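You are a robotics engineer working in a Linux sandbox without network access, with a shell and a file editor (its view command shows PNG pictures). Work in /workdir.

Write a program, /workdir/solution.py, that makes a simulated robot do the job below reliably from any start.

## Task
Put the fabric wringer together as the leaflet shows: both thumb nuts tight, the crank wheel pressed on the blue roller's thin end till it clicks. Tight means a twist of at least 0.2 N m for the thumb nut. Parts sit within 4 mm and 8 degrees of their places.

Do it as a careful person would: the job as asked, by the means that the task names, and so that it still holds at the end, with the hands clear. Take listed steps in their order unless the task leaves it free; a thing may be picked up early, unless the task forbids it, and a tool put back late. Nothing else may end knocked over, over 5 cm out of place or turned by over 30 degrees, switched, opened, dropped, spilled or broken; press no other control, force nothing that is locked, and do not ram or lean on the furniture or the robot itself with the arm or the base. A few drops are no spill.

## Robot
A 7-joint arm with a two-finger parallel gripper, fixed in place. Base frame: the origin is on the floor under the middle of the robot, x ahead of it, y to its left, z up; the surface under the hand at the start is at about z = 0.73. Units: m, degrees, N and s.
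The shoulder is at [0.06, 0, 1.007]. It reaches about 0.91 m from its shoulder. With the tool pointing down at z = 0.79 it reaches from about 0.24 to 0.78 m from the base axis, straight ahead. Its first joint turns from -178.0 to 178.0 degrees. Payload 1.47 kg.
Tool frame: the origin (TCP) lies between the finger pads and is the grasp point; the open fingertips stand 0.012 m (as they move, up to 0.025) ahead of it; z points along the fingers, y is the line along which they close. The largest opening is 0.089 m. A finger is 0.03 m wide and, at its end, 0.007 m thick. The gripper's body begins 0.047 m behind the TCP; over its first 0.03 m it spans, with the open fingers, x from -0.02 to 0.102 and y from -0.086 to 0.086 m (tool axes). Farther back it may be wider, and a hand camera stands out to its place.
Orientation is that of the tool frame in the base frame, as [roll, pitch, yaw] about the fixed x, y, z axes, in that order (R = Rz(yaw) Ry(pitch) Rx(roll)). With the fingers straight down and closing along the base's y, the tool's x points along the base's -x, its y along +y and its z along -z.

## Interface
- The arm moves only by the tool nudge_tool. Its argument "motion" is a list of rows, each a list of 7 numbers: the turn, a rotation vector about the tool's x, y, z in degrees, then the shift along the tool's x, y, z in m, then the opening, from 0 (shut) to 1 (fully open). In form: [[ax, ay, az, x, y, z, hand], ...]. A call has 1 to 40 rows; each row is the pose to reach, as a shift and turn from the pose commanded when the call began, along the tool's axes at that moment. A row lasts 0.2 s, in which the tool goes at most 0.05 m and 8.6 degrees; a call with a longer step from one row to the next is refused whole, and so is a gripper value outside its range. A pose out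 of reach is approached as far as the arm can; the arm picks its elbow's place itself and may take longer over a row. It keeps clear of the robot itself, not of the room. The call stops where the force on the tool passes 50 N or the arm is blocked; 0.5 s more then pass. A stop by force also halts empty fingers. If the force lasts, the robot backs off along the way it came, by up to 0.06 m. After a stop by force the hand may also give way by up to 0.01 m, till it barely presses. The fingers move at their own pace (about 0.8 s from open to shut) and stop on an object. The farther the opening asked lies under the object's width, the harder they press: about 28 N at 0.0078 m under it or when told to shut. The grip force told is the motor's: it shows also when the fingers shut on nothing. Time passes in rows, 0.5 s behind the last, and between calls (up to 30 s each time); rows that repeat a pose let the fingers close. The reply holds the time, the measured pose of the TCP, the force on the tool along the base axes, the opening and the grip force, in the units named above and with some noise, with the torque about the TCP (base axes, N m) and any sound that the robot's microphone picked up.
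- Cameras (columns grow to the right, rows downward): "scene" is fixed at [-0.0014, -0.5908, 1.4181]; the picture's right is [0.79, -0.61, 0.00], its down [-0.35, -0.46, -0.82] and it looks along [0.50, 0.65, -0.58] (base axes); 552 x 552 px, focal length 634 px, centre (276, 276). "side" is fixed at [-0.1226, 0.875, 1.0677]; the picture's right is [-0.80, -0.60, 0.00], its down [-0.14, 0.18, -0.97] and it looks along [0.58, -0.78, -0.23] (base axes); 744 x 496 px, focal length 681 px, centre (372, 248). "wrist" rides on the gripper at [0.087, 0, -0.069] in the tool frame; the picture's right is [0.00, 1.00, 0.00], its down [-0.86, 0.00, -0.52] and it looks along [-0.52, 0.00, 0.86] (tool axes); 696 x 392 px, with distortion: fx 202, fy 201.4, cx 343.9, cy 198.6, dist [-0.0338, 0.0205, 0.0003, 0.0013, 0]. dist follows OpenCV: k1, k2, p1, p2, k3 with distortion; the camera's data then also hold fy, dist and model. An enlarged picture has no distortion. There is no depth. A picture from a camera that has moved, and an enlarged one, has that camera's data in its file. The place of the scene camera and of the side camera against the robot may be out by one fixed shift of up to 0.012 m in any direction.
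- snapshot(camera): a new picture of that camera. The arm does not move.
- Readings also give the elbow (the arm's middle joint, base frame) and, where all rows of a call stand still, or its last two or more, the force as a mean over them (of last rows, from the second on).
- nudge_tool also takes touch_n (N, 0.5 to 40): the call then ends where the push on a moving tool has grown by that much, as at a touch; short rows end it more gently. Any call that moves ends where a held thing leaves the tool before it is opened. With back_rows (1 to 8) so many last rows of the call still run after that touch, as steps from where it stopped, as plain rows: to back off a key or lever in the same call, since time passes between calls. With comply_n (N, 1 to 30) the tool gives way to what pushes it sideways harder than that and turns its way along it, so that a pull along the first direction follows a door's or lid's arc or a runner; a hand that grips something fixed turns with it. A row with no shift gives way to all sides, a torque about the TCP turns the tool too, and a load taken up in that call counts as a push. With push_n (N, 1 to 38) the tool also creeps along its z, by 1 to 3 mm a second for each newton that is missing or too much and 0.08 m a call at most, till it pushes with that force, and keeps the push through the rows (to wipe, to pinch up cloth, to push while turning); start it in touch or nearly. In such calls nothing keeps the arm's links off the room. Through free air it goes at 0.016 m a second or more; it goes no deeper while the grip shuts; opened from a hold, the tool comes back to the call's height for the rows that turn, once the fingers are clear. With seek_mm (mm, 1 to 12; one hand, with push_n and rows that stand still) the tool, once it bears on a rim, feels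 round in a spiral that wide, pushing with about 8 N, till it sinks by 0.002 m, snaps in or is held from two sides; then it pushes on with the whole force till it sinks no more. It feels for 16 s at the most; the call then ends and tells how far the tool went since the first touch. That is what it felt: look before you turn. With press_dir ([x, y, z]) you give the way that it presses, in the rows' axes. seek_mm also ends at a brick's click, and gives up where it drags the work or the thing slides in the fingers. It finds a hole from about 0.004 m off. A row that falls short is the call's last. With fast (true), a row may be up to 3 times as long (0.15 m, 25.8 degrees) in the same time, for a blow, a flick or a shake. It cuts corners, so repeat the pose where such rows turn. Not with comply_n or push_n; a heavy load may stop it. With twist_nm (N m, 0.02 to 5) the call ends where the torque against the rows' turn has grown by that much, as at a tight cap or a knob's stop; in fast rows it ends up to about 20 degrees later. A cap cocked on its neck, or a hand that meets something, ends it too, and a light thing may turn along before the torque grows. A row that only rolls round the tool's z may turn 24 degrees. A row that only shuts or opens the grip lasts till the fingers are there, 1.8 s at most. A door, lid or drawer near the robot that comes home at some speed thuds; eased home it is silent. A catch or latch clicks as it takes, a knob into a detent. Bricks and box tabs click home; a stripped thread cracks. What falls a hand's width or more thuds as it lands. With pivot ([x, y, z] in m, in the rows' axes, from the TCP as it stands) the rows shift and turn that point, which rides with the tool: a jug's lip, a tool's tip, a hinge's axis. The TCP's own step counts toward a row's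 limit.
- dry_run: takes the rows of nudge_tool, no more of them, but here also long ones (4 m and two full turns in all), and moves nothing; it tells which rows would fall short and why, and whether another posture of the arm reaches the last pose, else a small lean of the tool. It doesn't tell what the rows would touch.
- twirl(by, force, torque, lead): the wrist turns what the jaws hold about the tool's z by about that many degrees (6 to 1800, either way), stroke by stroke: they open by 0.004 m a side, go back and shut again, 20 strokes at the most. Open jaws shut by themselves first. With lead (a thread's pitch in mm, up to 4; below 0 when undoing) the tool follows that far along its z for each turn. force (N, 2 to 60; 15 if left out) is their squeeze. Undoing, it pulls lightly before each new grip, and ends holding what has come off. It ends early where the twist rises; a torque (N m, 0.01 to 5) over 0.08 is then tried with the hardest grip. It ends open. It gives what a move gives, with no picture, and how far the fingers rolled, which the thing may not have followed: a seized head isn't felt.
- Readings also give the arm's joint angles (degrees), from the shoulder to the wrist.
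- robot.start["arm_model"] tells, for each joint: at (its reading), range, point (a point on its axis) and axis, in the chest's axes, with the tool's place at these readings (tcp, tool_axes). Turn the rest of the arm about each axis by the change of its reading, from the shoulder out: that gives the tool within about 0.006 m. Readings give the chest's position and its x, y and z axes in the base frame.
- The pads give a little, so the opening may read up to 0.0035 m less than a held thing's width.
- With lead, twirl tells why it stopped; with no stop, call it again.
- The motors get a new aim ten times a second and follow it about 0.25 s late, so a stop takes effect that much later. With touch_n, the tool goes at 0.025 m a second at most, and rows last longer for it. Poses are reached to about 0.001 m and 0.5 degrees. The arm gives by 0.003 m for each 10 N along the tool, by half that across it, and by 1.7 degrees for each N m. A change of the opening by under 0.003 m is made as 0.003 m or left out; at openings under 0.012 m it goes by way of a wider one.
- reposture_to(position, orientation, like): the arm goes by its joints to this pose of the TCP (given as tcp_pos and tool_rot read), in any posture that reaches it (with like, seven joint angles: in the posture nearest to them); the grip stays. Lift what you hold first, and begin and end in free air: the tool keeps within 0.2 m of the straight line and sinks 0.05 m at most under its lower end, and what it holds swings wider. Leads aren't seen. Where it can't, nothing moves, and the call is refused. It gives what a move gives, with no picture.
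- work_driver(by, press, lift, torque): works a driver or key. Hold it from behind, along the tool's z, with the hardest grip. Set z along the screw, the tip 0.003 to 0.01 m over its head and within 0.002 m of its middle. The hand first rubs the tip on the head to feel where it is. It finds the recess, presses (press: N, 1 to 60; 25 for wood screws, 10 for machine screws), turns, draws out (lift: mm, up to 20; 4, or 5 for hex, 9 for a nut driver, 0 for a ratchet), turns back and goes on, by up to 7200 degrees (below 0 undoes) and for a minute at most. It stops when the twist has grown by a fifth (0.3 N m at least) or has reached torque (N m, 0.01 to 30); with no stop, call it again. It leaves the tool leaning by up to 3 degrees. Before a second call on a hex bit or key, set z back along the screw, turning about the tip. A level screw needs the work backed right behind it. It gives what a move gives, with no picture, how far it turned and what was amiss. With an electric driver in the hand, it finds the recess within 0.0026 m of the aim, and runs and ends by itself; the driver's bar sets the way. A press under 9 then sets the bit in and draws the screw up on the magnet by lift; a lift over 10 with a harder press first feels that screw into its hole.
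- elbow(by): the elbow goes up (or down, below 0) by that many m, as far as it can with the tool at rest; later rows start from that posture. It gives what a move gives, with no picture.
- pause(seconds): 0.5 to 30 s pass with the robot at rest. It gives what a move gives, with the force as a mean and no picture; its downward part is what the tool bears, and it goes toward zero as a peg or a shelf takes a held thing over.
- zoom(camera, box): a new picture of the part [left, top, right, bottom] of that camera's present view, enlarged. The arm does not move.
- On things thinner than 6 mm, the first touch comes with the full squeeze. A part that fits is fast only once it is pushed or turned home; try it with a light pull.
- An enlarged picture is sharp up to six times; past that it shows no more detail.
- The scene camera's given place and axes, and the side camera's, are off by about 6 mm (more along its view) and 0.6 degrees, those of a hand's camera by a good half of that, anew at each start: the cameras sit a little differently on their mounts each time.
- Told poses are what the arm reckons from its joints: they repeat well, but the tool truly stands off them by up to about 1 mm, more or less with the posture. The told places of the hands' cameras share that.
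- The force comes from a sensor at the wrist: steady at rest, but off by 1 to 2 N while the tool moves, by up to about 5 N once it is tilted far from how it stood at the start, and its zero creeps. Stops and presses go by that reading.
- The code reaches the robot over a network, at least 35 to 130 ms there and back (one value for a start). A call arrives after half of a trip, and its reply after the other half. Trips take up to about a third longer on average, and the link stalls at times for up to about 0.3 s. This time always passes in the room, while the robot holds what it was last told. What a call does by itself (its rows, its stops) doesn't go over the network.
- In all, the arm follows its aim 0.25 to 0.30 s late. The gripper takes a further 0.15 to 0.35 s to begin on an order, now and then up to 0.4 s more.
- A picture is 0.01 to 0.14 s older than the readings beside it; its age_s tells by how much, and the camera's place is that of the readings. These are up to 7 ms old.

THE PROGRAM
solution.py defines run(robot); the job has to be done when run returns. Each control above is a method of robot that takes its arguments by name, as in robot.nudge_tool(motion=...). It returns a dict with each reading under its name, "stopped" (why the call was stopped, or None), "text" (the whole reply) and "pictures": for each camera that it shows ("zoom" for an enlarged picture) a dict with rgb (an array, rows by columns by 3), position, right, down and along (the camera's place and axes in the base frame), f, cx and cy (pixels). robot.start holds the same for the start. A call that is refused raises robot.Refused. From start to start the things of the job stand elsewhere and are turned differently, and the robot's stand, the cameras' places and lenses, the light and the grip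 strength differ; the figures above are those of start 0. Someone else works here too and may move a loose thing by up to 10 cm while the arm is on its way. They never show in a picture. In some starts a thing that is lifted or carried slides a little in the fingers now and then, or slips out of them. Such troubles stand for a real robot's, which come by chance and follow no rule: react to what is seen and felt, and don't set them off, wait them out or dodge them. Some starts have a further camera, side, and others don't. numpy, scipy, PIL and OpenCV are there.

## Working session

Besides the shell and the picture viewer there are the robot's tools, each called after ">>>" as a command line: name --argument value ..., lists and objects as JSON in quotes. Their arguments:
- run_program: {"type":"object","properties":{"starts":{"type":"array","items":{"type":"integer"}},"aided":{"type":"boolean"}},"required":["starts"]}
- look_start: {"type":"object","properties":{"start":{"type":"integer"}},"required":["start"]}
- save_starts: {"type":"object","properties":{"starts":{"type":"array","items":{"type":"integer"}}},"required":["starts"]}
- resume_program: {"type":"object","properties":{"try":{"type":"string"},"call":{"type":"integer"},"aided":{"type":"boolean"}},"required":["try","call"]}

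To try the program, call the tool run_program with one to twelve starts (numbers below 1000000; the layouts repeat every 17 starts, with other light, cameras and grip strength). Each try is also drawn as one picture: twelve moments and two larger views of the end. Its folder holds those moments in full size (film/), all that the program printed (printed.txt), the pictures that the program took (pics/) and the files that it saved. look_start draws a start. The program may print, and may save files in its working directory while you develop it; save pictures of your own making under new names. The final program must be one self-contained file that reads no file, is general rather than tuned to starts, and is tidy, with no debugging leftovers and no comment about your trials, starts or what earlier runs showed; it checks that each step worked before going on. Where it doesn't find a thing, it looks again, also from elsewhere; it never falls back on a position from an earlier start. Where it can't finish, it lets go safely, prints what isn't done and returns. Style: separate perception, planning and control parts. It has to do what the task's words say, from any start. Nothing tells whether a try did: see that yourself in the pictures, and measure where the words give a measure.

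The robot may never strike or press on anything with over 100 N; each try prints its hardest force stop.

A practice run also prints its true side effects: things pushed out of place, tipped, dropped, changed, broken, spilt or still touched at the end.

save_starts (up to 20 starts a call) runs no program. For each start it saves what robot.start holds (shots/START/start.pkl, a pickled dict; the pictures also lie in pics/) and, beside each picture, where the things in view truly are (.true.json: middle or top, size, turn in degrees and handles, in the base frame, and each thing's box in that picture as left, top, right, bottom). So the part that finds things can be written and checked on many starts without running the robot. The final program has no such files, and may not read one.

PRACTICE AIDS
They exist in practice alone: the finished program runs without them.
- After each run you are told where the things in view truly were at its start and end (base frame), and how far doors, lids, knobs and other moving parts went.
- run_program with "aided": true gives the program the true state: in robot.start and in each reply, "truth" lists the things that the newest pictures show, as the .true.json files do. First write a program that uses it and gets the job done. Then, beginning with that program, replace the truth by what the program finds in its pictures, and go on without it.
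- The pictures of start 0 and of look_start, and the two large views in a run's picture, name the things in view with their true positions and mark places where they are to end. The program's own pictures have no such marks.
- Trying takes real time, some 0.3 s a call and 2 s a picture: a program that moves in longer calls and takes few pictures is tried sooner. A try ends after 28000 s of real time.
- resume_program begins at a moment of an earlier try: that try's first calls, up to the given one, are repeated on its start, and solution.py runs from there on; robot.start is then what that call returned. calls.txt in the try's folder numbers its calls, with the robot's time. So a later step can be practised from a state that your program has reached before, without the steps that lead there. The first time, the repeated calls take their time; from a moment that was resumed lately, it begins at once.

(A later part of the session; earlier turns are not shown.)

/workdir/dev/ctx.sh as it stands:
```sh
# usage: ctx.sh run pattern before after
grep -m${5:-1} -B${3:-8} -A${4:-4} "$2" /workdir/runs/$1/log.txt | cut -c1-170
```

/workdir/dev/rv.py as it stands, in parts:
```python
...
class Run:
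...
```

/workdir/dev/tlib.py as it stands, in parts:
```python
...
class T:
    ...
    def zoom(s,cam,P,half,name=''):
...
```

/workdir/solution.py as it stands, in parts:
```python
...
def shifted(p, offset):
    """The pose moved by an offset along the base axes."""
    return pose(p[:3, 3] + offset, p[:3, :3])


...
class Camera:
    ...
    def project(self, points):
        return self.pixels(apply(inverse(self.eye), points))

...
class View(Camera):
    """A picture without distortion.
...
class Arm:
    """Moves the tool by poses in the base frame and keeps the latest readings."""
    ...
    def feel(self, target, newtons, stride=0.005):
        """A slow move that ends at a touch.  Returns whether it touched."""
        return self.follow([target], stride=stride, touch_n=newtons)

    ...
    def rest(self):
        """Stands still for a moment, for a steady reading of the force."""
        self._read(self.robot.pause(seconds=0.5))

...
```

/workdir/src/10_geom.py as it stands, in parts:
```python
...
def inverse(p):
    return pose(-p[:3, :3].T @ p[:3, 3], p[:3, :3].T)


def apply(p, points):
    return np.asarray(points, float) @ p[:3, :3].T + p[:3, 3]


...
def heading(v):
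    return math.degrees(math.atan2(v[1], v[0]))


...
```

>>> run_program --starts '[20,21,25,27,28,30,32]' --aided true

```text
start 20: the program ran to its end; ended at 468 s after 322 calls; force stops 0; side effects: none; picture: runs/033_start20/film.png
truly, at the start (base frame, m): wringer frame middle [0.437, 0.465, 0.819], turned -45.0 degrees; drip pan middle [0.628, 0.189, 0.747], turned -45.0 degrees; blue drive roller middle [0.221, 0.667, 0.764], turned -135.0 degrees; white roller middle [0.265, 0.725, 0.764], turned -135.0 degrees; top bar middle [0.144, 0.603, 0.745], turned -45.0 degrees; brass bearing middle [0.322, 0.276, 0.748], turned 129.0 degrees; pressure block middle [0.39, 0.204, 0.752], turned 25.0 degrees; red spring middle [0.243, 0.424, 0.749], turned -4.0 degrees; guide rod middle [0.667, 0.271, 0.757], turned 45.0 degrees; brass bearing middle [0.277, 0.338, 0.748], turned 147.0 degrees; pressure block middle [0.32, 0.364, 0.752], turned -51.0 degrees; red spring middle [0.442, 0.315, 0.749], turned -128.0 degrees; guide rod middle [0.701, 0.305, 0.757], turned 45.0 degrees; thumb nut middle [0.535, 0.325, 0.746], turned -50.0 degrees; thumb nut middle [0.521, 0.162, 0.746], turned -45.0 degrees; crank wheel middle [0.585, 0.091, 0.767], turned -45.0 degrees
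truly, at the end (base frame, m): wringer frame middle [0.437, 0.465, 0.819], turned -45.0 degrees; drip pan middle [0.437, 0.465, 0.76], turned 135.0 degrees; blue drive roller middle [0.221, 0.667, 0.764], turned -135.0 degrees; white roller middle [0.265, 0.725, 0.764], turned -135.0 degrees; top bar middle [0.144, 0.603, 0.745], turned -45.0 degrees; brass bearing middle [0.511, 0.391, 0.775], turned 135.0 degrees; pressure block middle [0.39, 0.204, 0.752], turned 25.0 degrees; red spring middle [0.243, 0.424, 0.749], turned -4.0 degrees; guide rod middle [0.667, 0.271, 0.757], turned 45.0 degrees; brass bearing middle [0.316, 0.35, 0.75], turned 108.0 degrees; pressure block middle [0.343, 0.371, 0.752], turned -48.0 degrees; red spring middle [0.442, 0.315, 0.749], turned -128.0 degrees; guide rod middle [0.701, 0.305, 0.757], turned 45.0 degrees; thumb nut middle [0.535, 0.325, 0.746], turned -50.0 degrees; thumb nut middle [0.521, 0.162, 0.746], turned -45.0 degrees; crank wheel middle [0.585, 0.091, 0.767], turned -45.0 degrees
bearing: the part left the fingers
bearing: it is nowhere to be seen
bearing: it is nowhere to be seen
bearing: it is nowhere to be seen
bearing: it is nowhere to be seen
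bearing: it is nowhere to be seen
bearing: it is nowhere to be seen
bearing: it is nowhere to be seen
Not fitted: bearing, blue roller, white roller, pressure block, pressure block, spring, spring, top bar, thumb nut, thumb nut, guide rod, guide rod, crank wheel
real 499 cpu 43

start 21: the program ran to its end; ended at 1014 s after 461 calls; force stops 0; side effects: none; picture: runs/033_start21/film.png
truly, at the start (base frame, m): wringer frame middle [0.485, 0.43, 0.819], turned -46.0 degrees; drip pan middle [0.67, 0.151, 0.747], turned -46.0 degrees; blue drive roller middle [0.273, 0.636, 0.764], turned -136.0 degrees; white roller middle [0.318, 0.693, 0.764], turned -136.0 degrees; top bar middle [0.194, 0.574, 0.745], turned -46.0 degrees; brass bearing middle [0.409, 0.375, 0.748], turned -96.0 degrees; pressure block middle [0.413, 0.183, 0.752], turned 32.0 degrees; red spring middle [0.271, 0.358, 0.749], turned 29.0 degrees; guide rod middle [0.711, 0.232, 0.757], turned 44.0 degrees; brass bearing middle [0.262, 0.426, 0.748], turned 163.0 degrees; pressure block middle [0.421, 0.323, 0.752], turned -38.0 degrees; red spring middle [0.375, 0.256, 0.749], turned 40.0 degrees; guide rod middle [0.745, 0.265, 0.757], turned 44.0 degrees; thumb nut middle [0.449, 0.211, 0.746], turned 82.0 degrees; thumb nut middle [0.464, 0.28, 0.746], turned -124.0 degrees; crank wheel middle [0.626, 0.053, 0.767], turned -46.0 degrees
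truly, at the end (base frame, m): wringer frame middle [0.485, 0.43, 0.819], turned -46.0 degrees; drip pan middle [0.485, 0.431, 0.76], turned 134.0 degrees; blue drive roller middle [0.491, 0.424, 0.791], turned -136.0 degrees; white roller middle [0.485, 0.432, 0.827], turned -136.0 degrees; top bar middle [0.485, 0.431, 0.879], turned -46.0 degrees; brass bearing middle [0.412, 0.506, 0.775], turned 133.0 degrees; pressure block middle [0.412, 0.506, 0.847], turned 134.0 degrees; red spring middle [0.411, 0.506, 0.862], turned 12.0 degrees; guide rod middle [0.518, 0.461, 0.809], turned 44.0 degrees; brass bearing middle [0.558, 0.355, 0.775], turned 133.0 degrees; pressure block middle [0.557, 0.355, 0.847], turned -46.0 degrees; red spring middle [0.557, 0.354, 0.862], turned 43.0 degrees; guide rod middle [0.452, 0.399, 0.809], turned 44.0 degrees; thumb nut middle [0.57, 0.367, 0.892], turned 73.0 degrees; thumb nut middle [0.399, 0.494, 0.892], turned -103.0 degrees; crank wheel middle [0.588, 0.323, 0.791], turned -136.0 degrees
pressure block: it has slid in the fingers
The wringer is assembled.
real 1517 cpu 132

start 25: the program ran to its end; ended at 1048 s after 459 calls; force stops 0; side effects: none; picture: runs/033_start25/film.png
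truly, at the start (base frame, m): wringer frame middle [0.421, 0.482, 0.819], turned -41.0 degrees; drip pan middle [0.628, 0.189, 0.747], turned -45.0 degrees; blue drive roller middle [0.221, 0.667, 0.764], turned -135.0 degrees; white roller middle [0.265, 0.725, 0.764], turned -135.0 degrees; top bar middle [0.144, 0.603, 0.745], turned -45.0 degrees; brass bearing middle [0.327, 0.286, 0.748], turned -39.0 degrees; pressure block middle [0.224, 0.387, 0.752], turned -175.0 degrees; red spring middle [0.445, 0.274, 0.749], turned -83.0 degrees; guide rod middle [0.667, 0.271, 0.757], turned 45.0 degrees; brass bearing middle [0.279, 0.425, 0.748], turned -78.0 degrees; pressure block middle [0.288, 0.325, 0.752], turned 17.0 degrees; red spring middle [0.327, 0.407, 0.749], turned -102.0 degrees; guide rod middle [0.701, 0.305, 0.757], turned 45.0 degrees; thumb nut middle [0.371, 0.257, 0.746], turned -5.0 degrees; thumb nut middle [0.492, 0.303, 0.746], turned -126.0 degrees; crank wheel middle [0.585, 0.091, 0.767], turned -45.0 degrees
truly, at the end (base frame, m): wringer frame middle [0.422, 0.482, 0.819], turned -41.0 degrees; drip pan middle [0.422, 0.482, 0.76], turned 139.0 degrees; blue drive roller middle [0.429, 0.476, 0.791], turned -131.0 degrees; white roller middle [0.421, 0.483, 0.827], turned -131.0 degrees; top bar middle [0.422, 0.482, 0.879], turned -41.0 degrees; brass bearing middle [0.342, 0.551, 0.775], turned -41.0 degrees; pressure block middle [0.501, 0.414, 0.847], turned 139.0 degrees; red spring middle [0.341, 0.55, 0.862], turned -54.0 degrees; guide rod middle [0.45, 0.516, 0.809], turned 49.0 degrees; brass bearing middle [0.501, 0.414, 0.775], turned -40.0 degrees; pressure block middle [0.342, 0.551, 0.847], turned -41.0 degrees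; red spring middle [0.5, 0.413, 0.862], turned -147.0 degrees; guide rod middle [0.391, 0.448, 0.809], turned 49.0 degrees; thumb nut middle [0.513, 0.427, 0.892], turned -19.0 degrees; thumb nut middle [0.33, 0.537, 0.892], turned -121.0 degrees; crank wheel middle [0.534, 0.384, 0.791], turned -131.0 degrees
spring: the fingers didn't close on the part
spring: it isn't where it was seen
The wringer is assembled.
real 1523 cpu 149

start 27: the program ran to its end; ended at 1111 s after 503 calls; force stops 0; side effects: none; picture: runs/033_start27/film.png
truly, at the start (base frame, m): wringer frame middle [0.477, 0.431, 0.819], turned -45.0 degrees; drip pan middle [0.666, 0.155, 0.747], turned -45.0 degrees; blue drive roller middle [0.262, 0.634, 0.764], turned -135.0 degrees; white roller middle [0.306, 0.692, 0.764], turned -135.0 degrees; top bar middle [0.184, 0.571, 0.745], turned -45.0 degrees; brass bearing middle [0.345, 0.434, 0.748], turned -169.0 degrees; pressure block middle [0.307, 0.472, 0.752], turned 139.0 degrees; red spring middle [0.415, 0.336, 0.749], turned 64.0 degrees; guide rod middle [0.706, 0.236, 0.757], turned 45.0 degrees; brass bearing middle [0.435, 0.162, 0.748], turned -165.0 degrees; pressure block middle [0.349, 0.267, 0.752], turned -176.0 degrees; red spring middle [0.305, 0.326, 0.749], turned -7.0 degrees; guide rod middle [0.74, 0.269, 0.757], turned 45.0 degrees; thumb nut middle [0.377, 0.374, 0.746], turned 179.0 degrees; thumb nut middle [0.559, 0.128, 0.746], turned -45.0 degrees; crank wheel middle [0.623, 0.056, 0.767], turned -45.0 degrees
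truly, at the end (base frame, m): wringer frame middle [0.477, 0.432, 0.819], turned -45.0 degrees; drip pan middle [0.477, 0.432, 0.76], turned 135.0 degrees; blue drive roller middle [0.482, 0.425, 0.791], turned -135.0 degrees; white roller middle [0.476, 0.434, 0.827], turned -135.0 degrees; top bar middle [0.476, 0.432, 0.879], turned -45.0 degrees; brass bearing middle [0.402, 0.507, 0.775], turned -45.0 degrees; pressure block middle [0.403, 0.507, 0.848], turned 135.0 degrees; red spring middle [0.403, 0.506, 0.862], turned 23.0 degrees; guide rod middle [0.51, 0.463, 0.809], turned -135.0 degrees; brass bearing middle [0.55, 0.357, 0.775], turned -45.0 degrees; pressure block middle [0.55, 0.357, 0.847], turned 135.0 degrees; red spring middle [0.55, 0.357, 0.862], turned -8.0 degrees; guide rod middle [0.444, 0.399, 0.809], turned 45.0 degrees; thumb nut middle [0.563, 0.369, 0.892], turned 90.0 degrees; thumb nut middle [0.39, 0.494, 0.892], turned 59.0 degrees; crank wheel middle [0.58, 0.326, 0.791], turned 45.0 degrees
thumb nut: the part left the fingers
crank wheel: the part left the fingers
The wringer is assembled.
real 1680 cpu 156

start 28: the program ran to its end; ended at 1086 s after 475 calls; force stops 0; side effects: none; picture: runs/033_start28/film.png
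truly, at the start (base frame, m): wringer frame middle [0.638, 0.02, 0.819], turned -90.0 degrees; drip pan middle [0.578, -0.31, 0.747], turned -90.0 degrees; blue drive roller middle [0.628, 0.315, 0.764], turned -180.0 degrees; white roller middle [0.7, 0.325, 0.764], turned -180.0 degrees; top bar middle [0.528, 0.325, 0.745], turned -90.0 degrees; brass bearing middle [0.44, 0.068, 0.748], turned 88.0 degrees; pressure block middle [0.608, -0.131, 0.752], turned -12.0 degrees; red spring middle [0.436, -0.01, 0.749], turned -144.0 degrees; guide rod middle [0.663, -0.28, 0.757], turned 0.0 degrees; brass bearing middle [0.537, 0.134, 0.748], turned -62.0 degrees; pressure block middle [0.433, 0.108, 0.752], turned -115.0 degrees; red spring middle [0.571, -0.131, 0.749], turned -43.0 degrees; guide rod middle [0.711, -0.28, 0.757], turned 0.0 degrees; thumb nut middle [0.49, 0.043, 0.746], turned -26.0 degrees; thumb nut middle [0.417, -0.133, 0.746], turned 32.0 degrees; crank wheel middle [0.478, -0.35, 0.767], turned -90.0 degrees
truly, at the end (base frame, m): wringer frame middle [0.636, 0.021, 0.819], turned -89.0 degrees; drip pan middle [0.637, 0.021, 0.76], turned 91.0 degrees; blue drive roller middle [0.636, 0.012, 0.791], turned -179.0 degrees; white roller middle [0.637, 0.021, 0.827], turned -179.0 degrees; top bar middle [0.637, 0.022, 0.879], turned -89.0 degrees; brass bearing middle [0.634, 0.126, 0.775], turned 91.0 degrees; pressure block middle [0.636, 0.126, 0.847], turned 91.0 degrees; red spring middle [0.638, -0.083, 0.862], turned -135.0 degrees; guide rod middle [0.681, 0.022, 0.809], turned -179.0 degrees; brass bearing middle [0.637, -0.084, 0.775], turned -89.0 degrees; pressure block middle [0.638, -0.084, 0.847], turned -89.0 degrees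; red spring middle [0.636, 0.126, 0.862], turned 53.0 degrees; guide rod middle [0.591, 0.02, 0.809], turned 1.0 degrees; thumb nut middle [0.617, 0.126, 0.892], turned -42.0 degrees; thumb nut middle [0.655, -0.084, 0.892], turned 29.0 degrees; crank wheel middle [0.638, -0.127, 0.791], turned 1.0 degrees
The wringer is assembled.
real 1712 cpu 167

start 30: the program ran to its end; ended at 1407 s after 718 calls; force stops 0; side effects: wr crank on the floor; picture: runs/033_start30/film.png
truly, at the start (base frame, m): wringer frame middle [0.438, 0.408, 0.819], turned -46.0 degrees; drip pan middle [0.626, 0.13, 0.747], turned -46.0 degrees; blue drive roller middle [0.225, 0.612, 0.764], turned -136.0 degrees; white roller middle [0.269, 0.669, 0.764], turned -136.0 degrees; top bar middle [0.146, 0.549, 0.745], turned -46.0 degrees; brass bearing middle [0.489, 0.233, 0.748], turned 63.0 degrees; pressure block middle [0.253, 0.378, 0.752], turned 126.0 degrees; red spring middle [0.302, 0.23, 0.749], turned 148.0 degrees; guide rod middle [0.666, 0.211, 0.757], turned 44.0 degrees; brass bearing middle [0.261, 0.295, 0.748], turned 93.0 degrees; pressure block middle [0.324, 0.344, 0.752], turned -77.0 degrees; red spring middle [0.422, 0.255, 0.749], turned -41.0 degrees; guide rod middle [0.7, 0.245, 0.757], turned 44.0 degrees; thumb nut middle [0.398, 0.322, 0.746], turned 37.0 degrees; thumb nut middle [0.35, 0.183, 0.746], turned 83.0 degrees; crank wheel middle [0.583, 0.032, 0.767], turned -46.0 degrees
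truly, at the end (base frame, m): wringer frame middle [0.438, 0.408, 0.819], turned -46.0 degrees; drip pan middle [0.439, 0.408, 0.76], turned 134.0 degrees; blue drive roller middle [0.445, 0.401, 0.791], turned -136.0 degrees; white roller middle [0.439, 0.408, 0.827], turned -136.0 degrees; top bar middle [0.438, 0.409, 0.879], turned -46.0 degrees; brass bearing middle [0.511, 0.333, 0.775], turned -46.0 degrees; pressure block middle [0.512, 0.334, 0.847], turned 134.0 degrees; red spring middle [0.366, 0.484, 0.862], turned 148.0 degrees; guide rod middle [0.471, 0.44, 0.809], turned -136.0 degrees; brass bearing middle [0.365, 0.483, 0.775], turned 135.0 degrees; pressure block middle [0.365, 0.483, 0.847], turned 134.0 degrees; red spring middle [0.512, 0.334, 0.862], turned -1.0 degrees; guide rod middle [0.406, 0.376, 0.809], turned 45.0 degrees; thumb nut middle [0.352, 0.471, 0.892], turned -177.0 degrees; thumb nut middle [0.524, 0.345, 0.892], turned 75.0 degrees; crank wheel middle [-0.015, 0.674, 0.017], turned -179.0 degrees
drip pan: the part left the fingers
bearing: the part left the fingers
pressure block: the part left the fingers
crank wheel: it has slid in the fingers
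crank wheel: it has slid in the fingers
crank wheel: the part left the fingers
crank wheel: it is nowhere to be seen
crank wheel: it is nowhere to be seen
crank wheel: it is nowhere to be seen
crank wheel: it is nowhere to be seen
crank wheel: it is nowhere to be seen
Not fitted: crank wheel
real 1983 cpu 189

start 32: the program ran to its end; ended at 1113 s after 504 calls; force stops 1, the hardest at 114 N; side effects: none; picture: runs/033_start32/film.png
truly, at the start (base frame, m): wringer frame middle [0.402, 0.501, 0.819], turned -45.0 degrees; drip pan middle [0.593, 0.225, 0.747], turned -45.0 degrees; blue drive roller middle [0.186, 0.702, 0.764], turned -135.0 degrees; white roller middle [0.23, 0.76, 0.764], turned -135.0 degrees; top bar middle [0.108, 0.639, 0.745], turned -45.0 degrees; brass bearing middle [0.269, 0.356, 0.748], turned 133.0 degrees; pressure block middle [0.296, 0.32, 0.752], turned 166.0 degrees; red spring middle [0.126, 0.461, 0.749], turned -169.0 degrees; guide rod middle [0.632, 0.306, 0.757], turned 45.0 degrees; brass bearing middle [0.36, 0.26, 0.748], turned -53.0 degrees; pressure block middle [0.269, 0.487, 0.752], turned 128.0 degrees; red spring middle [0.419, 0.319, 0.749], turned 9.0 degrees; guide rod middle [0.665, 0.34, 0.757], turned 45.0 degrees; thumb nut middle [0.313, 0.454, 0.746], turned -58.0 degrees; thumb nut middle [0.486, 0.197, 0.746], turned -45.0 degrees; crank wheel middle [0.55, 0.126, 0.767], turned -45.0 degrees
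truly, at the end (base frame, m): wringer frame middle [0.402, 0.501, 0.819], turned -45.0 degrees; drip pan middle [0.401, 0.501, 0.76], turned 135.0 degrees; blue drive roller middle [0.408, 0.495, 0.791], turned -135.0 degrees; white roller middle [0.402, 0.501, 0.827], turned -135.0 degrees; top bar middle [0.401, 0.501, 0.879], turned -45.0 degrees; brass bearing middle [0.327, 0.576, 0.775], turned -45.0 degrees; pressure block middle [0.476, 0.427, 0.847], turned 135.0 degrees; red spring middle [0.328, 0.576, 0.862], turned 150.0 degrees; guide rod middle [0.433, 0.533, 0.809], turned 45.0 degrees; brass bearing middle [0.476, 0.427, 0.775], turned -44.0 degrees; pressure block middle [0.327, 0.575, 0.847], turned -45.0 degrees; red spring middle [0.476, 0.427, 0.862], turned 31.0 degrees; guide rod middle [0.369, 0.469, 0.809], turned 45.0 degrees; thumb nut middle [0.315, 0.563, 0.892], turned 159.0 degrees; thumb nut middle [0.488, 0.439, 0.892], turned -45.0 degrees; crank wheel middle [0.506, 0.396, 0.791], turned 45.0 degrees
pressure block: it has slid in the fingers
thumb nut: the arm stopped short
The wringer is assembled.
real 1715 cpu 170
```

```bash
cd /workdir; echo == 32; bash dev/ctx.sh 033_start32 "stopped short" 9 3 | cut -c1-260| sed 's/  */ /g'; echo == 30;  grep -A200 -m1 "STEP crank" runs/033_start30/log.txt | grep -v "locate\|feel False\|survey" | head -36 | cut -c1-150 | sed 's/  */ /g'; echo == 20; bash dev/ctx.sh 033_start20 "left the tool" 3 5 | sed 's/  */ /g'
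```

```text
== 32
377 708s ! twirl the twist at the wrist rose to the torque asked for
377 708s twirl (220.0, True) [104.7 17.4 173.1]
382 712s frame pic83 0.81 0.52 [-0.6 0.4 -0.8][0. 0. 0.]
382 712s fitted thumb nut 0.92 None pic83:0.92/0.90 true[-0.3 -0.3 -0.9] tilt0
382 712s STEP thumb nut 1
388 721s locate ('thumb nut', 0.88)
388 721s confirm thumb nut pic85 [-0.6 -0.5 0.4][ 0.7 0.8 -0. ] up 1.0 z 0.0 true[-0. 0.3 -1. ] tilt0
388 721s pick thumb nut cost 1.1 tilt 0 0 drop 0 open 35 [ 32. 18. 31. 113. -13. 52. -60.]
389 723s ! nudge_tool stopped in row 4: the force on the tool passed its limit at 114 N (the readings are from after the stop); the commanded pose is now the measured o
389 723s SETBACK the arm stopped short ['fit', 'put_in', 'fetch', 'take', 'grip', 'move', 'move']
390 724s STEP thumb nut 2
396 732s locate ('thumb nut', 0.87)
396 732s confirm thumb nut pic87 [0.3 0.5 0. ][0. 0. 0.] up 1.0 z 0.0 true[-0.4 -0.2 -1. ] tilt0
== 30
494 1082s STEP crank wheel 1
500 1091s confirm crank wheel pic114 [-0.2 1.3 0.8][0. 0.3 0. ] up 1.0 z 0.0 true[-0.1 -0.9 12.1] tilt0
500 1091s pick crank wheel cost 1.3 tilt 45 45 drop 0 open 72 [-25. 42. 13. 85. 27. 81. 45.]
504 1097s load pic115 0.9 [-0.2 0.3 -0.3][ 0.1 0.4 -0.9] true[0.8 0.1 0.3] tilt0 hold 0.95
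506 1098s dry would fall short: row 27, 28, 29, 30 (row 27: joint 7 at its end (1 is at the shoulder); short by 0.001 m and 57.0 degrees; another po
508 1106s reposture True [ 20.6 -5.7 -0.4 115.2 39.7 91.9 -120. ]
510 1110s load pic116 0.86 [ 0.2 -0.4 0. ][ 0. 0. -0.1] true[-0.1 -0.1 0.3] tilt89 
510 1110s frame pic116 0.94 0.25 [ 0.8 -0.2 0.8][ 0. 0. -0.]
512 1112s load pic117 0.57 [-2.5 0. -1. ][ 0. -6.9 -0. ] true[5.1 0.1 1.8] tilt92 SLID
512 1112s set_down [583.1 32.9 739.5]
513 1112s dry would fall short: row 29, 30, 31, 32 (row 29: joint 2, 7 at its end (1 is at the shoulder); short by 0.002 m and 92.0 degrees; another
515 1122s reposture True [ -4. -6.5 -0.8 113.8 34.2 90.9 60.9]
517 1126s load pic118 0.76 [ 4.3 -0.2 -2. ][ 0.2 0.7 -0.2] true[0.2 0.5 2.5] tilt10 SLID
519 1130s feel True from [-0.2 -0.4 0.1] at [ 372.1 -162.1 34.9] off [ 0.3 -0.1 7.5] F [-0.3 -0.2 1. ] T [2. 2. 0.] w 0.0553
522 1133s SETBACK it has slid in the fingers ['fit', 'put_in', 'line_up', 'aim_at', 'sight', 'watch_load']
522 1133s STEP crank wheel 2
528 1138s confirm crank wheel pic120 [ 1.1 -1. 0. ][0. 0. 0.] up 1.0 z 0.0 true[-0.6 -1.3 12.1] tilt0
528 1138s pick crank wheel cost 1.3 tilt 45 45 drop 0 open 72 [-14. 42. -2. 84. 36. 85. 40.]
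532 1146s load pic121 0.84 [-0.2 0.1 0.1][-0. -0.1 0. ] true[0.6 0.7 0.3] tilt0 hold 0.89
534 1147s dry would fall short: row 27, 28, 29, 30 (row 27: joint 7 at its end (1 is at the shoulder); short by 0.001 m and 55.0 degrees; another po
536 1155s reposture True [ 21.6 -5.5 -1.5 115.2 40.2 92.2 -121. ]
538 1159s load pic122 0.97 [ 2.7 -0.2 -1. ][ 0.1 -2.9 -0.1] true[-1.7 -0.2 1.8] tilt87 SLID
538 1159s set_down [583.6 34.3 739.5]
539 1159s dry would fall short: row 29, 30, 31, 32 (row 29: joint 2, 7 at its end (1 is at the shoulder); short by 0.002 m and 91.0 degrees; another
541 1167s reposture True [ -4.5 -5.6 -0.7 114.2 37.5 92.1 59.2]
543 1170s load pic123 0.91 [ 3.3 0. -0.5][ 0.1 -6.9 -0.1] true[-0.3 0.5 1.9] tilt4 SLID
545 1174s feel True from [ 0.2 -0. 0.1] at [ 371.5 -160.6 35.2] off [0.2 0. 6.8] F [-0.1 -0.2 0.8] T [ 1. -2. -1.] w 0.0553
548 1178s SETBACK it has slid in the fingers ['fit', 'put_in', 'line_up', 'aim_at', 'sight', 'watch_load']
548 1178s STEP crank wheel 3
554 1183s confirm crank wheel pic125 [ 1.4 -0.4 -0. ][0. 0. 0.] up 1.0 z 0.0 true[-0.5 -0.7 12.1] tilt0
554 1183s pick crank wheel cost 1.3 tilt 45 45 drop 0 open 72 [-13. 42. -3. 84. 37. 86. 40.]
558 1191s load pic126 0.83 [-0.1 0.5 -0. ][ 0.1 -0. -0.5] true[0.8 0.5 0.1] tilt0 hold 0.85
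560 1192s dry would fall short: row 27, 28, 29, 30 (row 27: joint 7 at its end (1 is at the shoulder); short by 0.001 m and 56.0 degrees; another po
561 1196s ! nudge_tool stopped in row 15: the held thing left the tool; the commanded pose is now the measured one heard: thud, thud
561 1196s SETBACK the part left the fingers ['fit', 'put_in', 'line_up', 'aim_at', 'travel', 'climb', 'follow', '_halt']
561 1196s STEP crank wheel 4
== 20
96 155s pick bearing cost 1.7 tilt 15 15 drop 50 open 37 [ 43. 14. 15. 120. -4. 63. 2.]
98 159s feel False from [-1. 0.2 0.6] at [ -22.9 -197.8 30.7] off [-0.1 -0.3 0.5] F [-0.2 0. 0. ] T [-1. -1. 2.] w 0.0372
100 160s load pic21 0.97 [-0.4 -0.4 0.3][0.1 0. 0.4] true[-0. 1.1 0.2] tilt0 hold 0.99
103 163s ! nudge_tool stopped in row 4: the held thing left the tool; the commanded pose is now the measured one
103 163s SETBACK the part left the fingers ['fit', 'put_in', 'line_up', 'aim_at', 'travel', 'move', 'move', 'follow', '_halt']
103 163s STEP bearing 2
134 208s survey bar94 nut89 block88 nut87 spring85 roller84 wheel83 block76 spring71 roller70 rod64 rod60
134 208s SETBACK it is nowhere to be seen ['fit', 'put_in', 'fetch']
134 208s STEP bearing 3
```

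```bash
cd /workdir && cat > dev/t3.py <<'E'
exec(open('/workdir/dev/rv.py').read())
R=Run('033_start32')
for i in (84,85,86,87):
    z=R.V[i]; T=inverse(z['frame'])@z['tool']; print(i,z['n'],T[:3,3]*1e3,round(heading(T[:3,0])),[((apply(inverse(z['frame']),p[:3,3]))*1e3).round() for n,p,m in z['loose'] if 'nut' in n])
E
python dev/t3.py; grep -A3 "^396 .*pick" runs/033_start32/log.txt | cut -c1-150;  grep -h "  dry" runs/03[013]_*/log.txt | sed 's/.*(row [0-9]*: //' | cut -c1-75 | sed 's/short by [0-9.]* m and//' | sort | uniq -c | sort -rn | head -20; grep -c reposture runs/03[13]_*/log.txt | tr '\n' ' '
```

```text
84 385 [ -36.95 -169.96  134.53] 175 [array([-29., -95.,  -0.])]
85 388 [-30.7  -95.22 134.53] 175 [array([-29., -95.,  -0.])]
86 393 [  39.05 -127.2   102.83] -115 [array([-29., -96.,   0.])]
87 396 [-29.71 -95.65 103.03] -115 [array([-29., -96.,   0.])]
396 732s  pick thumb nut cost 1.1 tilt 0 0 drop 0 open 44 [  24.   24.   40.  114.  -20.   49. -126.]
398 736s   feel False from [-0.3  0.3  0.8] at [-29.3 -94.9  28.1] off [0.1 0.5 0.3] F [0.1 0.  0.1] T [0. 2. 1.] w 0.0444
400 738s   load pic88 0.98 [-0.4 -0.3 -0.1][-0.1 -0.  -0. ] true[1.7 0.4 1.1] tilt0 hold 0.98
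404 746s   load pic89 0.96 [-0.1  0.  -0. ][-0. -0. -0.] true[ 1.1 -0.1  0.5] tilt0 
      2 the arm is stretched;  0.0 degrees; another posture of 
      2 joint 7 at its end (1 is at the shoulder);  75.0 degree
      2 joint 7 at its end (1 is at the shoulder);  50.0 degree
      1 the arm would meet the robot's body;  8.0 degrees; anot
      1 the arm would meet the robot's body;  77.0 degrees; ano
      1 the arm would meet the robot's body;  58.0 degrees; ano
      1 the arm would meet the robot's body;  50.0 degrees; ano
      1 the arm would meet the robot's body;  32.0 degrees; ano
      1 the arm would meet the robot's body;  3.0 degrees; anot
      1 the arm would meet the robot's body;  24.0 degrees; ano
      1 the arm would meet the robot's body;  102.0 degrees; an
      1 the arm is stretched;  313.0 degrees; another posture of
      1 the arm is stretched;  3.0 degrees; another posture of 
      1 the arm is stretched;  235.0 degrees; another posture o
      1 joint 7 at its end (1 is at the shoulder);  87.0 degree
      1 joint 7 at its end (1 is at the shoulder);  86.0 degree
      1 joint 7 at its end (1 is at the shoulder);  76.0 degree
      1 joint 7 at its end (1 is at the shoulder);  71.0 degree
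      1 joint 7 at its end (1 is at the shoulder);  58.0 degree
      1 joint 7 at its end (1 is at the shoulder);  57.0 degree
runs/031_start0/log.txt:2 runs/031_start12/log.txt:2 runs/031_start5/log.txt:7 runs/031_start6/log.txt:2 runs/031_start7/log.txt:3 runs/031_start9/log.txt:3 runs/033_start20/log.txt:1 runs/033_start21/log.txt:3 runs/033_start25/log.txt:3 runs/033_start27/log.txt:2 runs/033_start28/log.txt:2 runs/033_start30/log.txt:5 runs/033_start32/log.txt:3 
```

```bash
cd /workdir && cat > dev/x1.py <<'E'
def run(robot):
    arm=Arm(robot); print(arm.tool, arm.width)
    arm.opening=0.035
    for k in range(3):
        r=arm.feel(shifted(arm.aim,-0.026*Z),4); arm.rest(); print(r,arm.tool[:3,3],arm.force,arm.torque,arm.width,arm.joints)
        if r: break
    for c in robot.start.get('pictures',{}): pass
    for c in ('scene','side'):
        try:
            p=robot.snapshot(camera=c)['pictures'][c]; v=View(p); x,y=v.project(arm.tool[:3,3]+.06*Z)
            robot.zoom(camera=c,box=[max(0,x-85),max(0,y-85),x+85,y+85])
        except Exception as e: print(c,e)
E
cat src/*.py dev/x1.py > solution.py
```

```text
(no output)
```

>>> resume_program --try "033_start32" --call 388 --aided true

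```text
start 32: the program ran to its end; ended at 726 s after 8 calls; force stops 0; side effects: none; picture: runs/034_start32/film.png
truly, at the start (base frame, m): wringer frame middle [0.402, 0.501, 0.819], turned -45.0 degrees; drip pan middle [0.593, 0.225, 0.747], turned -45.0 degrees; blue drive roller middle [0.186, 0.702, 0.764], turned -135.0 degrees; white roller middle [0.23, 0.76, 0.764], turned -135.0 degrees; top bar middle [0.108, 0.639, 0.745], turned -45.0 degrees; brass bearing middle [0.269, 0.356, 0.748], turned 133.0 degrees; pressure block middle [0.296, 0.32, 0.752], turned 166.0 degrees; red spring middle [0.126, 0.461, 0.749], turned -169.0 degrees; guide rod middle [0.632, 0.306, 0.757], turned 45.0 degrees; brass bearing middle [0.36, 0.26, 0.748], turned -53.0 degrees; pressure block middle [0.269, 0.487, 0.752], turned 128.0 degrees; red spring middle [0.419, 0.319, 0.749], turned 9.0 degrees; guide rod middle [0.665, 0.34, 0.757], turned 45.0 degrees; thumb nut middle [0.313, 0.454, 0.746], turned -58.0 degrees; thumb nut middle [0.486, 0.197, 0.746], turned -45.0 degrees; crank wheel middle [0.55, 0.126, 0.767], turned -45.0 degrees
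truly, at the end (base frame, m): wringer frame middle [0.402, 0.501, 0.819], turned -45.0 degrees; drip pan middle [0.401, 0.501, 0.76], turned 135.0 degrees; blue drive roller middle [0.408, 0.494, 0.791], turned -135.0 degrees; white roller middle [0.402, 0.501, 0.827], turned -135.0 degrees; top bar middle [0.401, 0.501, 0.879], turned -45.0 degrees; brass bearing middle [0.327, 0.575, 0.775], turned -45.0 degrees; pressure block middle [0.475, 0.426, 0.847], turned 135.0 degrees; red spring middle [0.328, 0.576, 0.862], turned 150.0 degrees; guide rod middle [0.632, 0.306, 0.757], turned 45.0 degrees; brass bearing middle [0.476, 0.427, 0.775], turned -44.0 degrees; pressure block middle [0.328, 0.576, 0.847], turned -45.0 degrees; red spring middle [0.475, 0.426, 0.862], turned 31.0 degrees; guide rod middle [0.665, 0.34, 0.757], turned 45.0 degrees; thumb nut middle [0.313, 0.454, 0.746], turned -58.0 degrees; thumb nut middle [0.488, 0.439, 0.892], turned -45.0 degrees; crank wheel middle [0.55, 0.126, 0.767], turned -45.0 degrees
[[-0.64670999  0.76260468  0.0141525   0.3127    ]
 [ 0.76257424  0.64684364 -0.00859274  0.4552    ]
 [-0.01570732  0.00523532 -0.99986293  0.8741    ]
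 [ 0.          0.          0.          1.        ]] 0.0352
False [0.3122 0.4555 0.8486] [ 0.71  0.8  -0.04] [-0.13  0.12 -0.02] 0.0352 [ 32.9  20.6  30.5 114.3 -15.   48.8 -58.5]
True [0.312  0.4557 0.8403] [ 0.94  0.52 -0.19] [-0.1   0.13 -0.02] 0.0352 [ 33.1  21.5  30.2 114.6 -15.7  47.8 -58. ]
```

```bash
cd /workdir && ls && ls dev src runs | head -120 && wc -l src/* && cat dev/build.sh
```

```text
dev
pics
runs
shots
solution.py
src
start0
dev:
_resume.py
a.py
build.sh
c1.py
cal1.py
col1.py
ctx.sh
d2
d3
data.py
debug.py
dims.py
dump.py
e1.py
e2.py
e3.py
ed.py
f1.py
f2.py
g1.py
g2.py
g3.py
h1.py
h2.py
h2.sh
h2r.py
k1.py
lay.py
lay2.py
lay3.py
lib.py
m.png
m0.png
m2.png
m3.png
m4.png
m_frame.py
m_frame2.py
m_frame3.py
m_parts.py
meas.py
mont.py
mounts.pkl
p1.py
poses.pkl
q1.py
q2.py
q3.py
q4.py
q5.py
q6.py
q7.py
resume.sh
rv.py
scenes.png
show.py
showframe.py
showload.py
slides.py
st.py
sum.sh
t1.py
t2.py
t3.py
t30.py
t4.py
t5.py
t6.py
t7.py
t8.py
tlib.py
trun.py
wrists.png
x1.py
x_frame.pkl
x_frame2.pkl
x_frame3.pkl
xc.py
xlib.py

runs:
002_start0
003_start0
004_start0
005_start0
006_start0
007_start0
008_start0
009_start0
010_start0
011_start0
012_start14
012_start7
013_start0
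013_start1
013_start2
013_start3
013_start4
013_start5
013_start6
013_start8
014_start10
014_start11
014_start12
014_start13
014_start15
014_start16
014_start9
015_start5
016_start0
017_start0
018_start0
019_start0
020_start0
021_start0
022_start0
022_start15
023_start0
023_start15
    20 src/00_head.py
   229 src/10_geom.py
   136 src/20_parts.py
   242 src/30_view.py
   199 src/32_find.py
   213 src/34_measure.py
    85 src/40_kin.py
   514 src/42_plan.py
   154 src/50_arm.py
   139 src/52_move.py
   242 src/60_scout.py
   351 src/70_job.py
  2524 total
cd /workdir; if [ "$1" = clean ]; then cat src/*.py > solution.py; else cat src/*.py dev/debug.py $1 > solution.py; fi; python -m py_compile solution.py && rm -rf __pycache__
```

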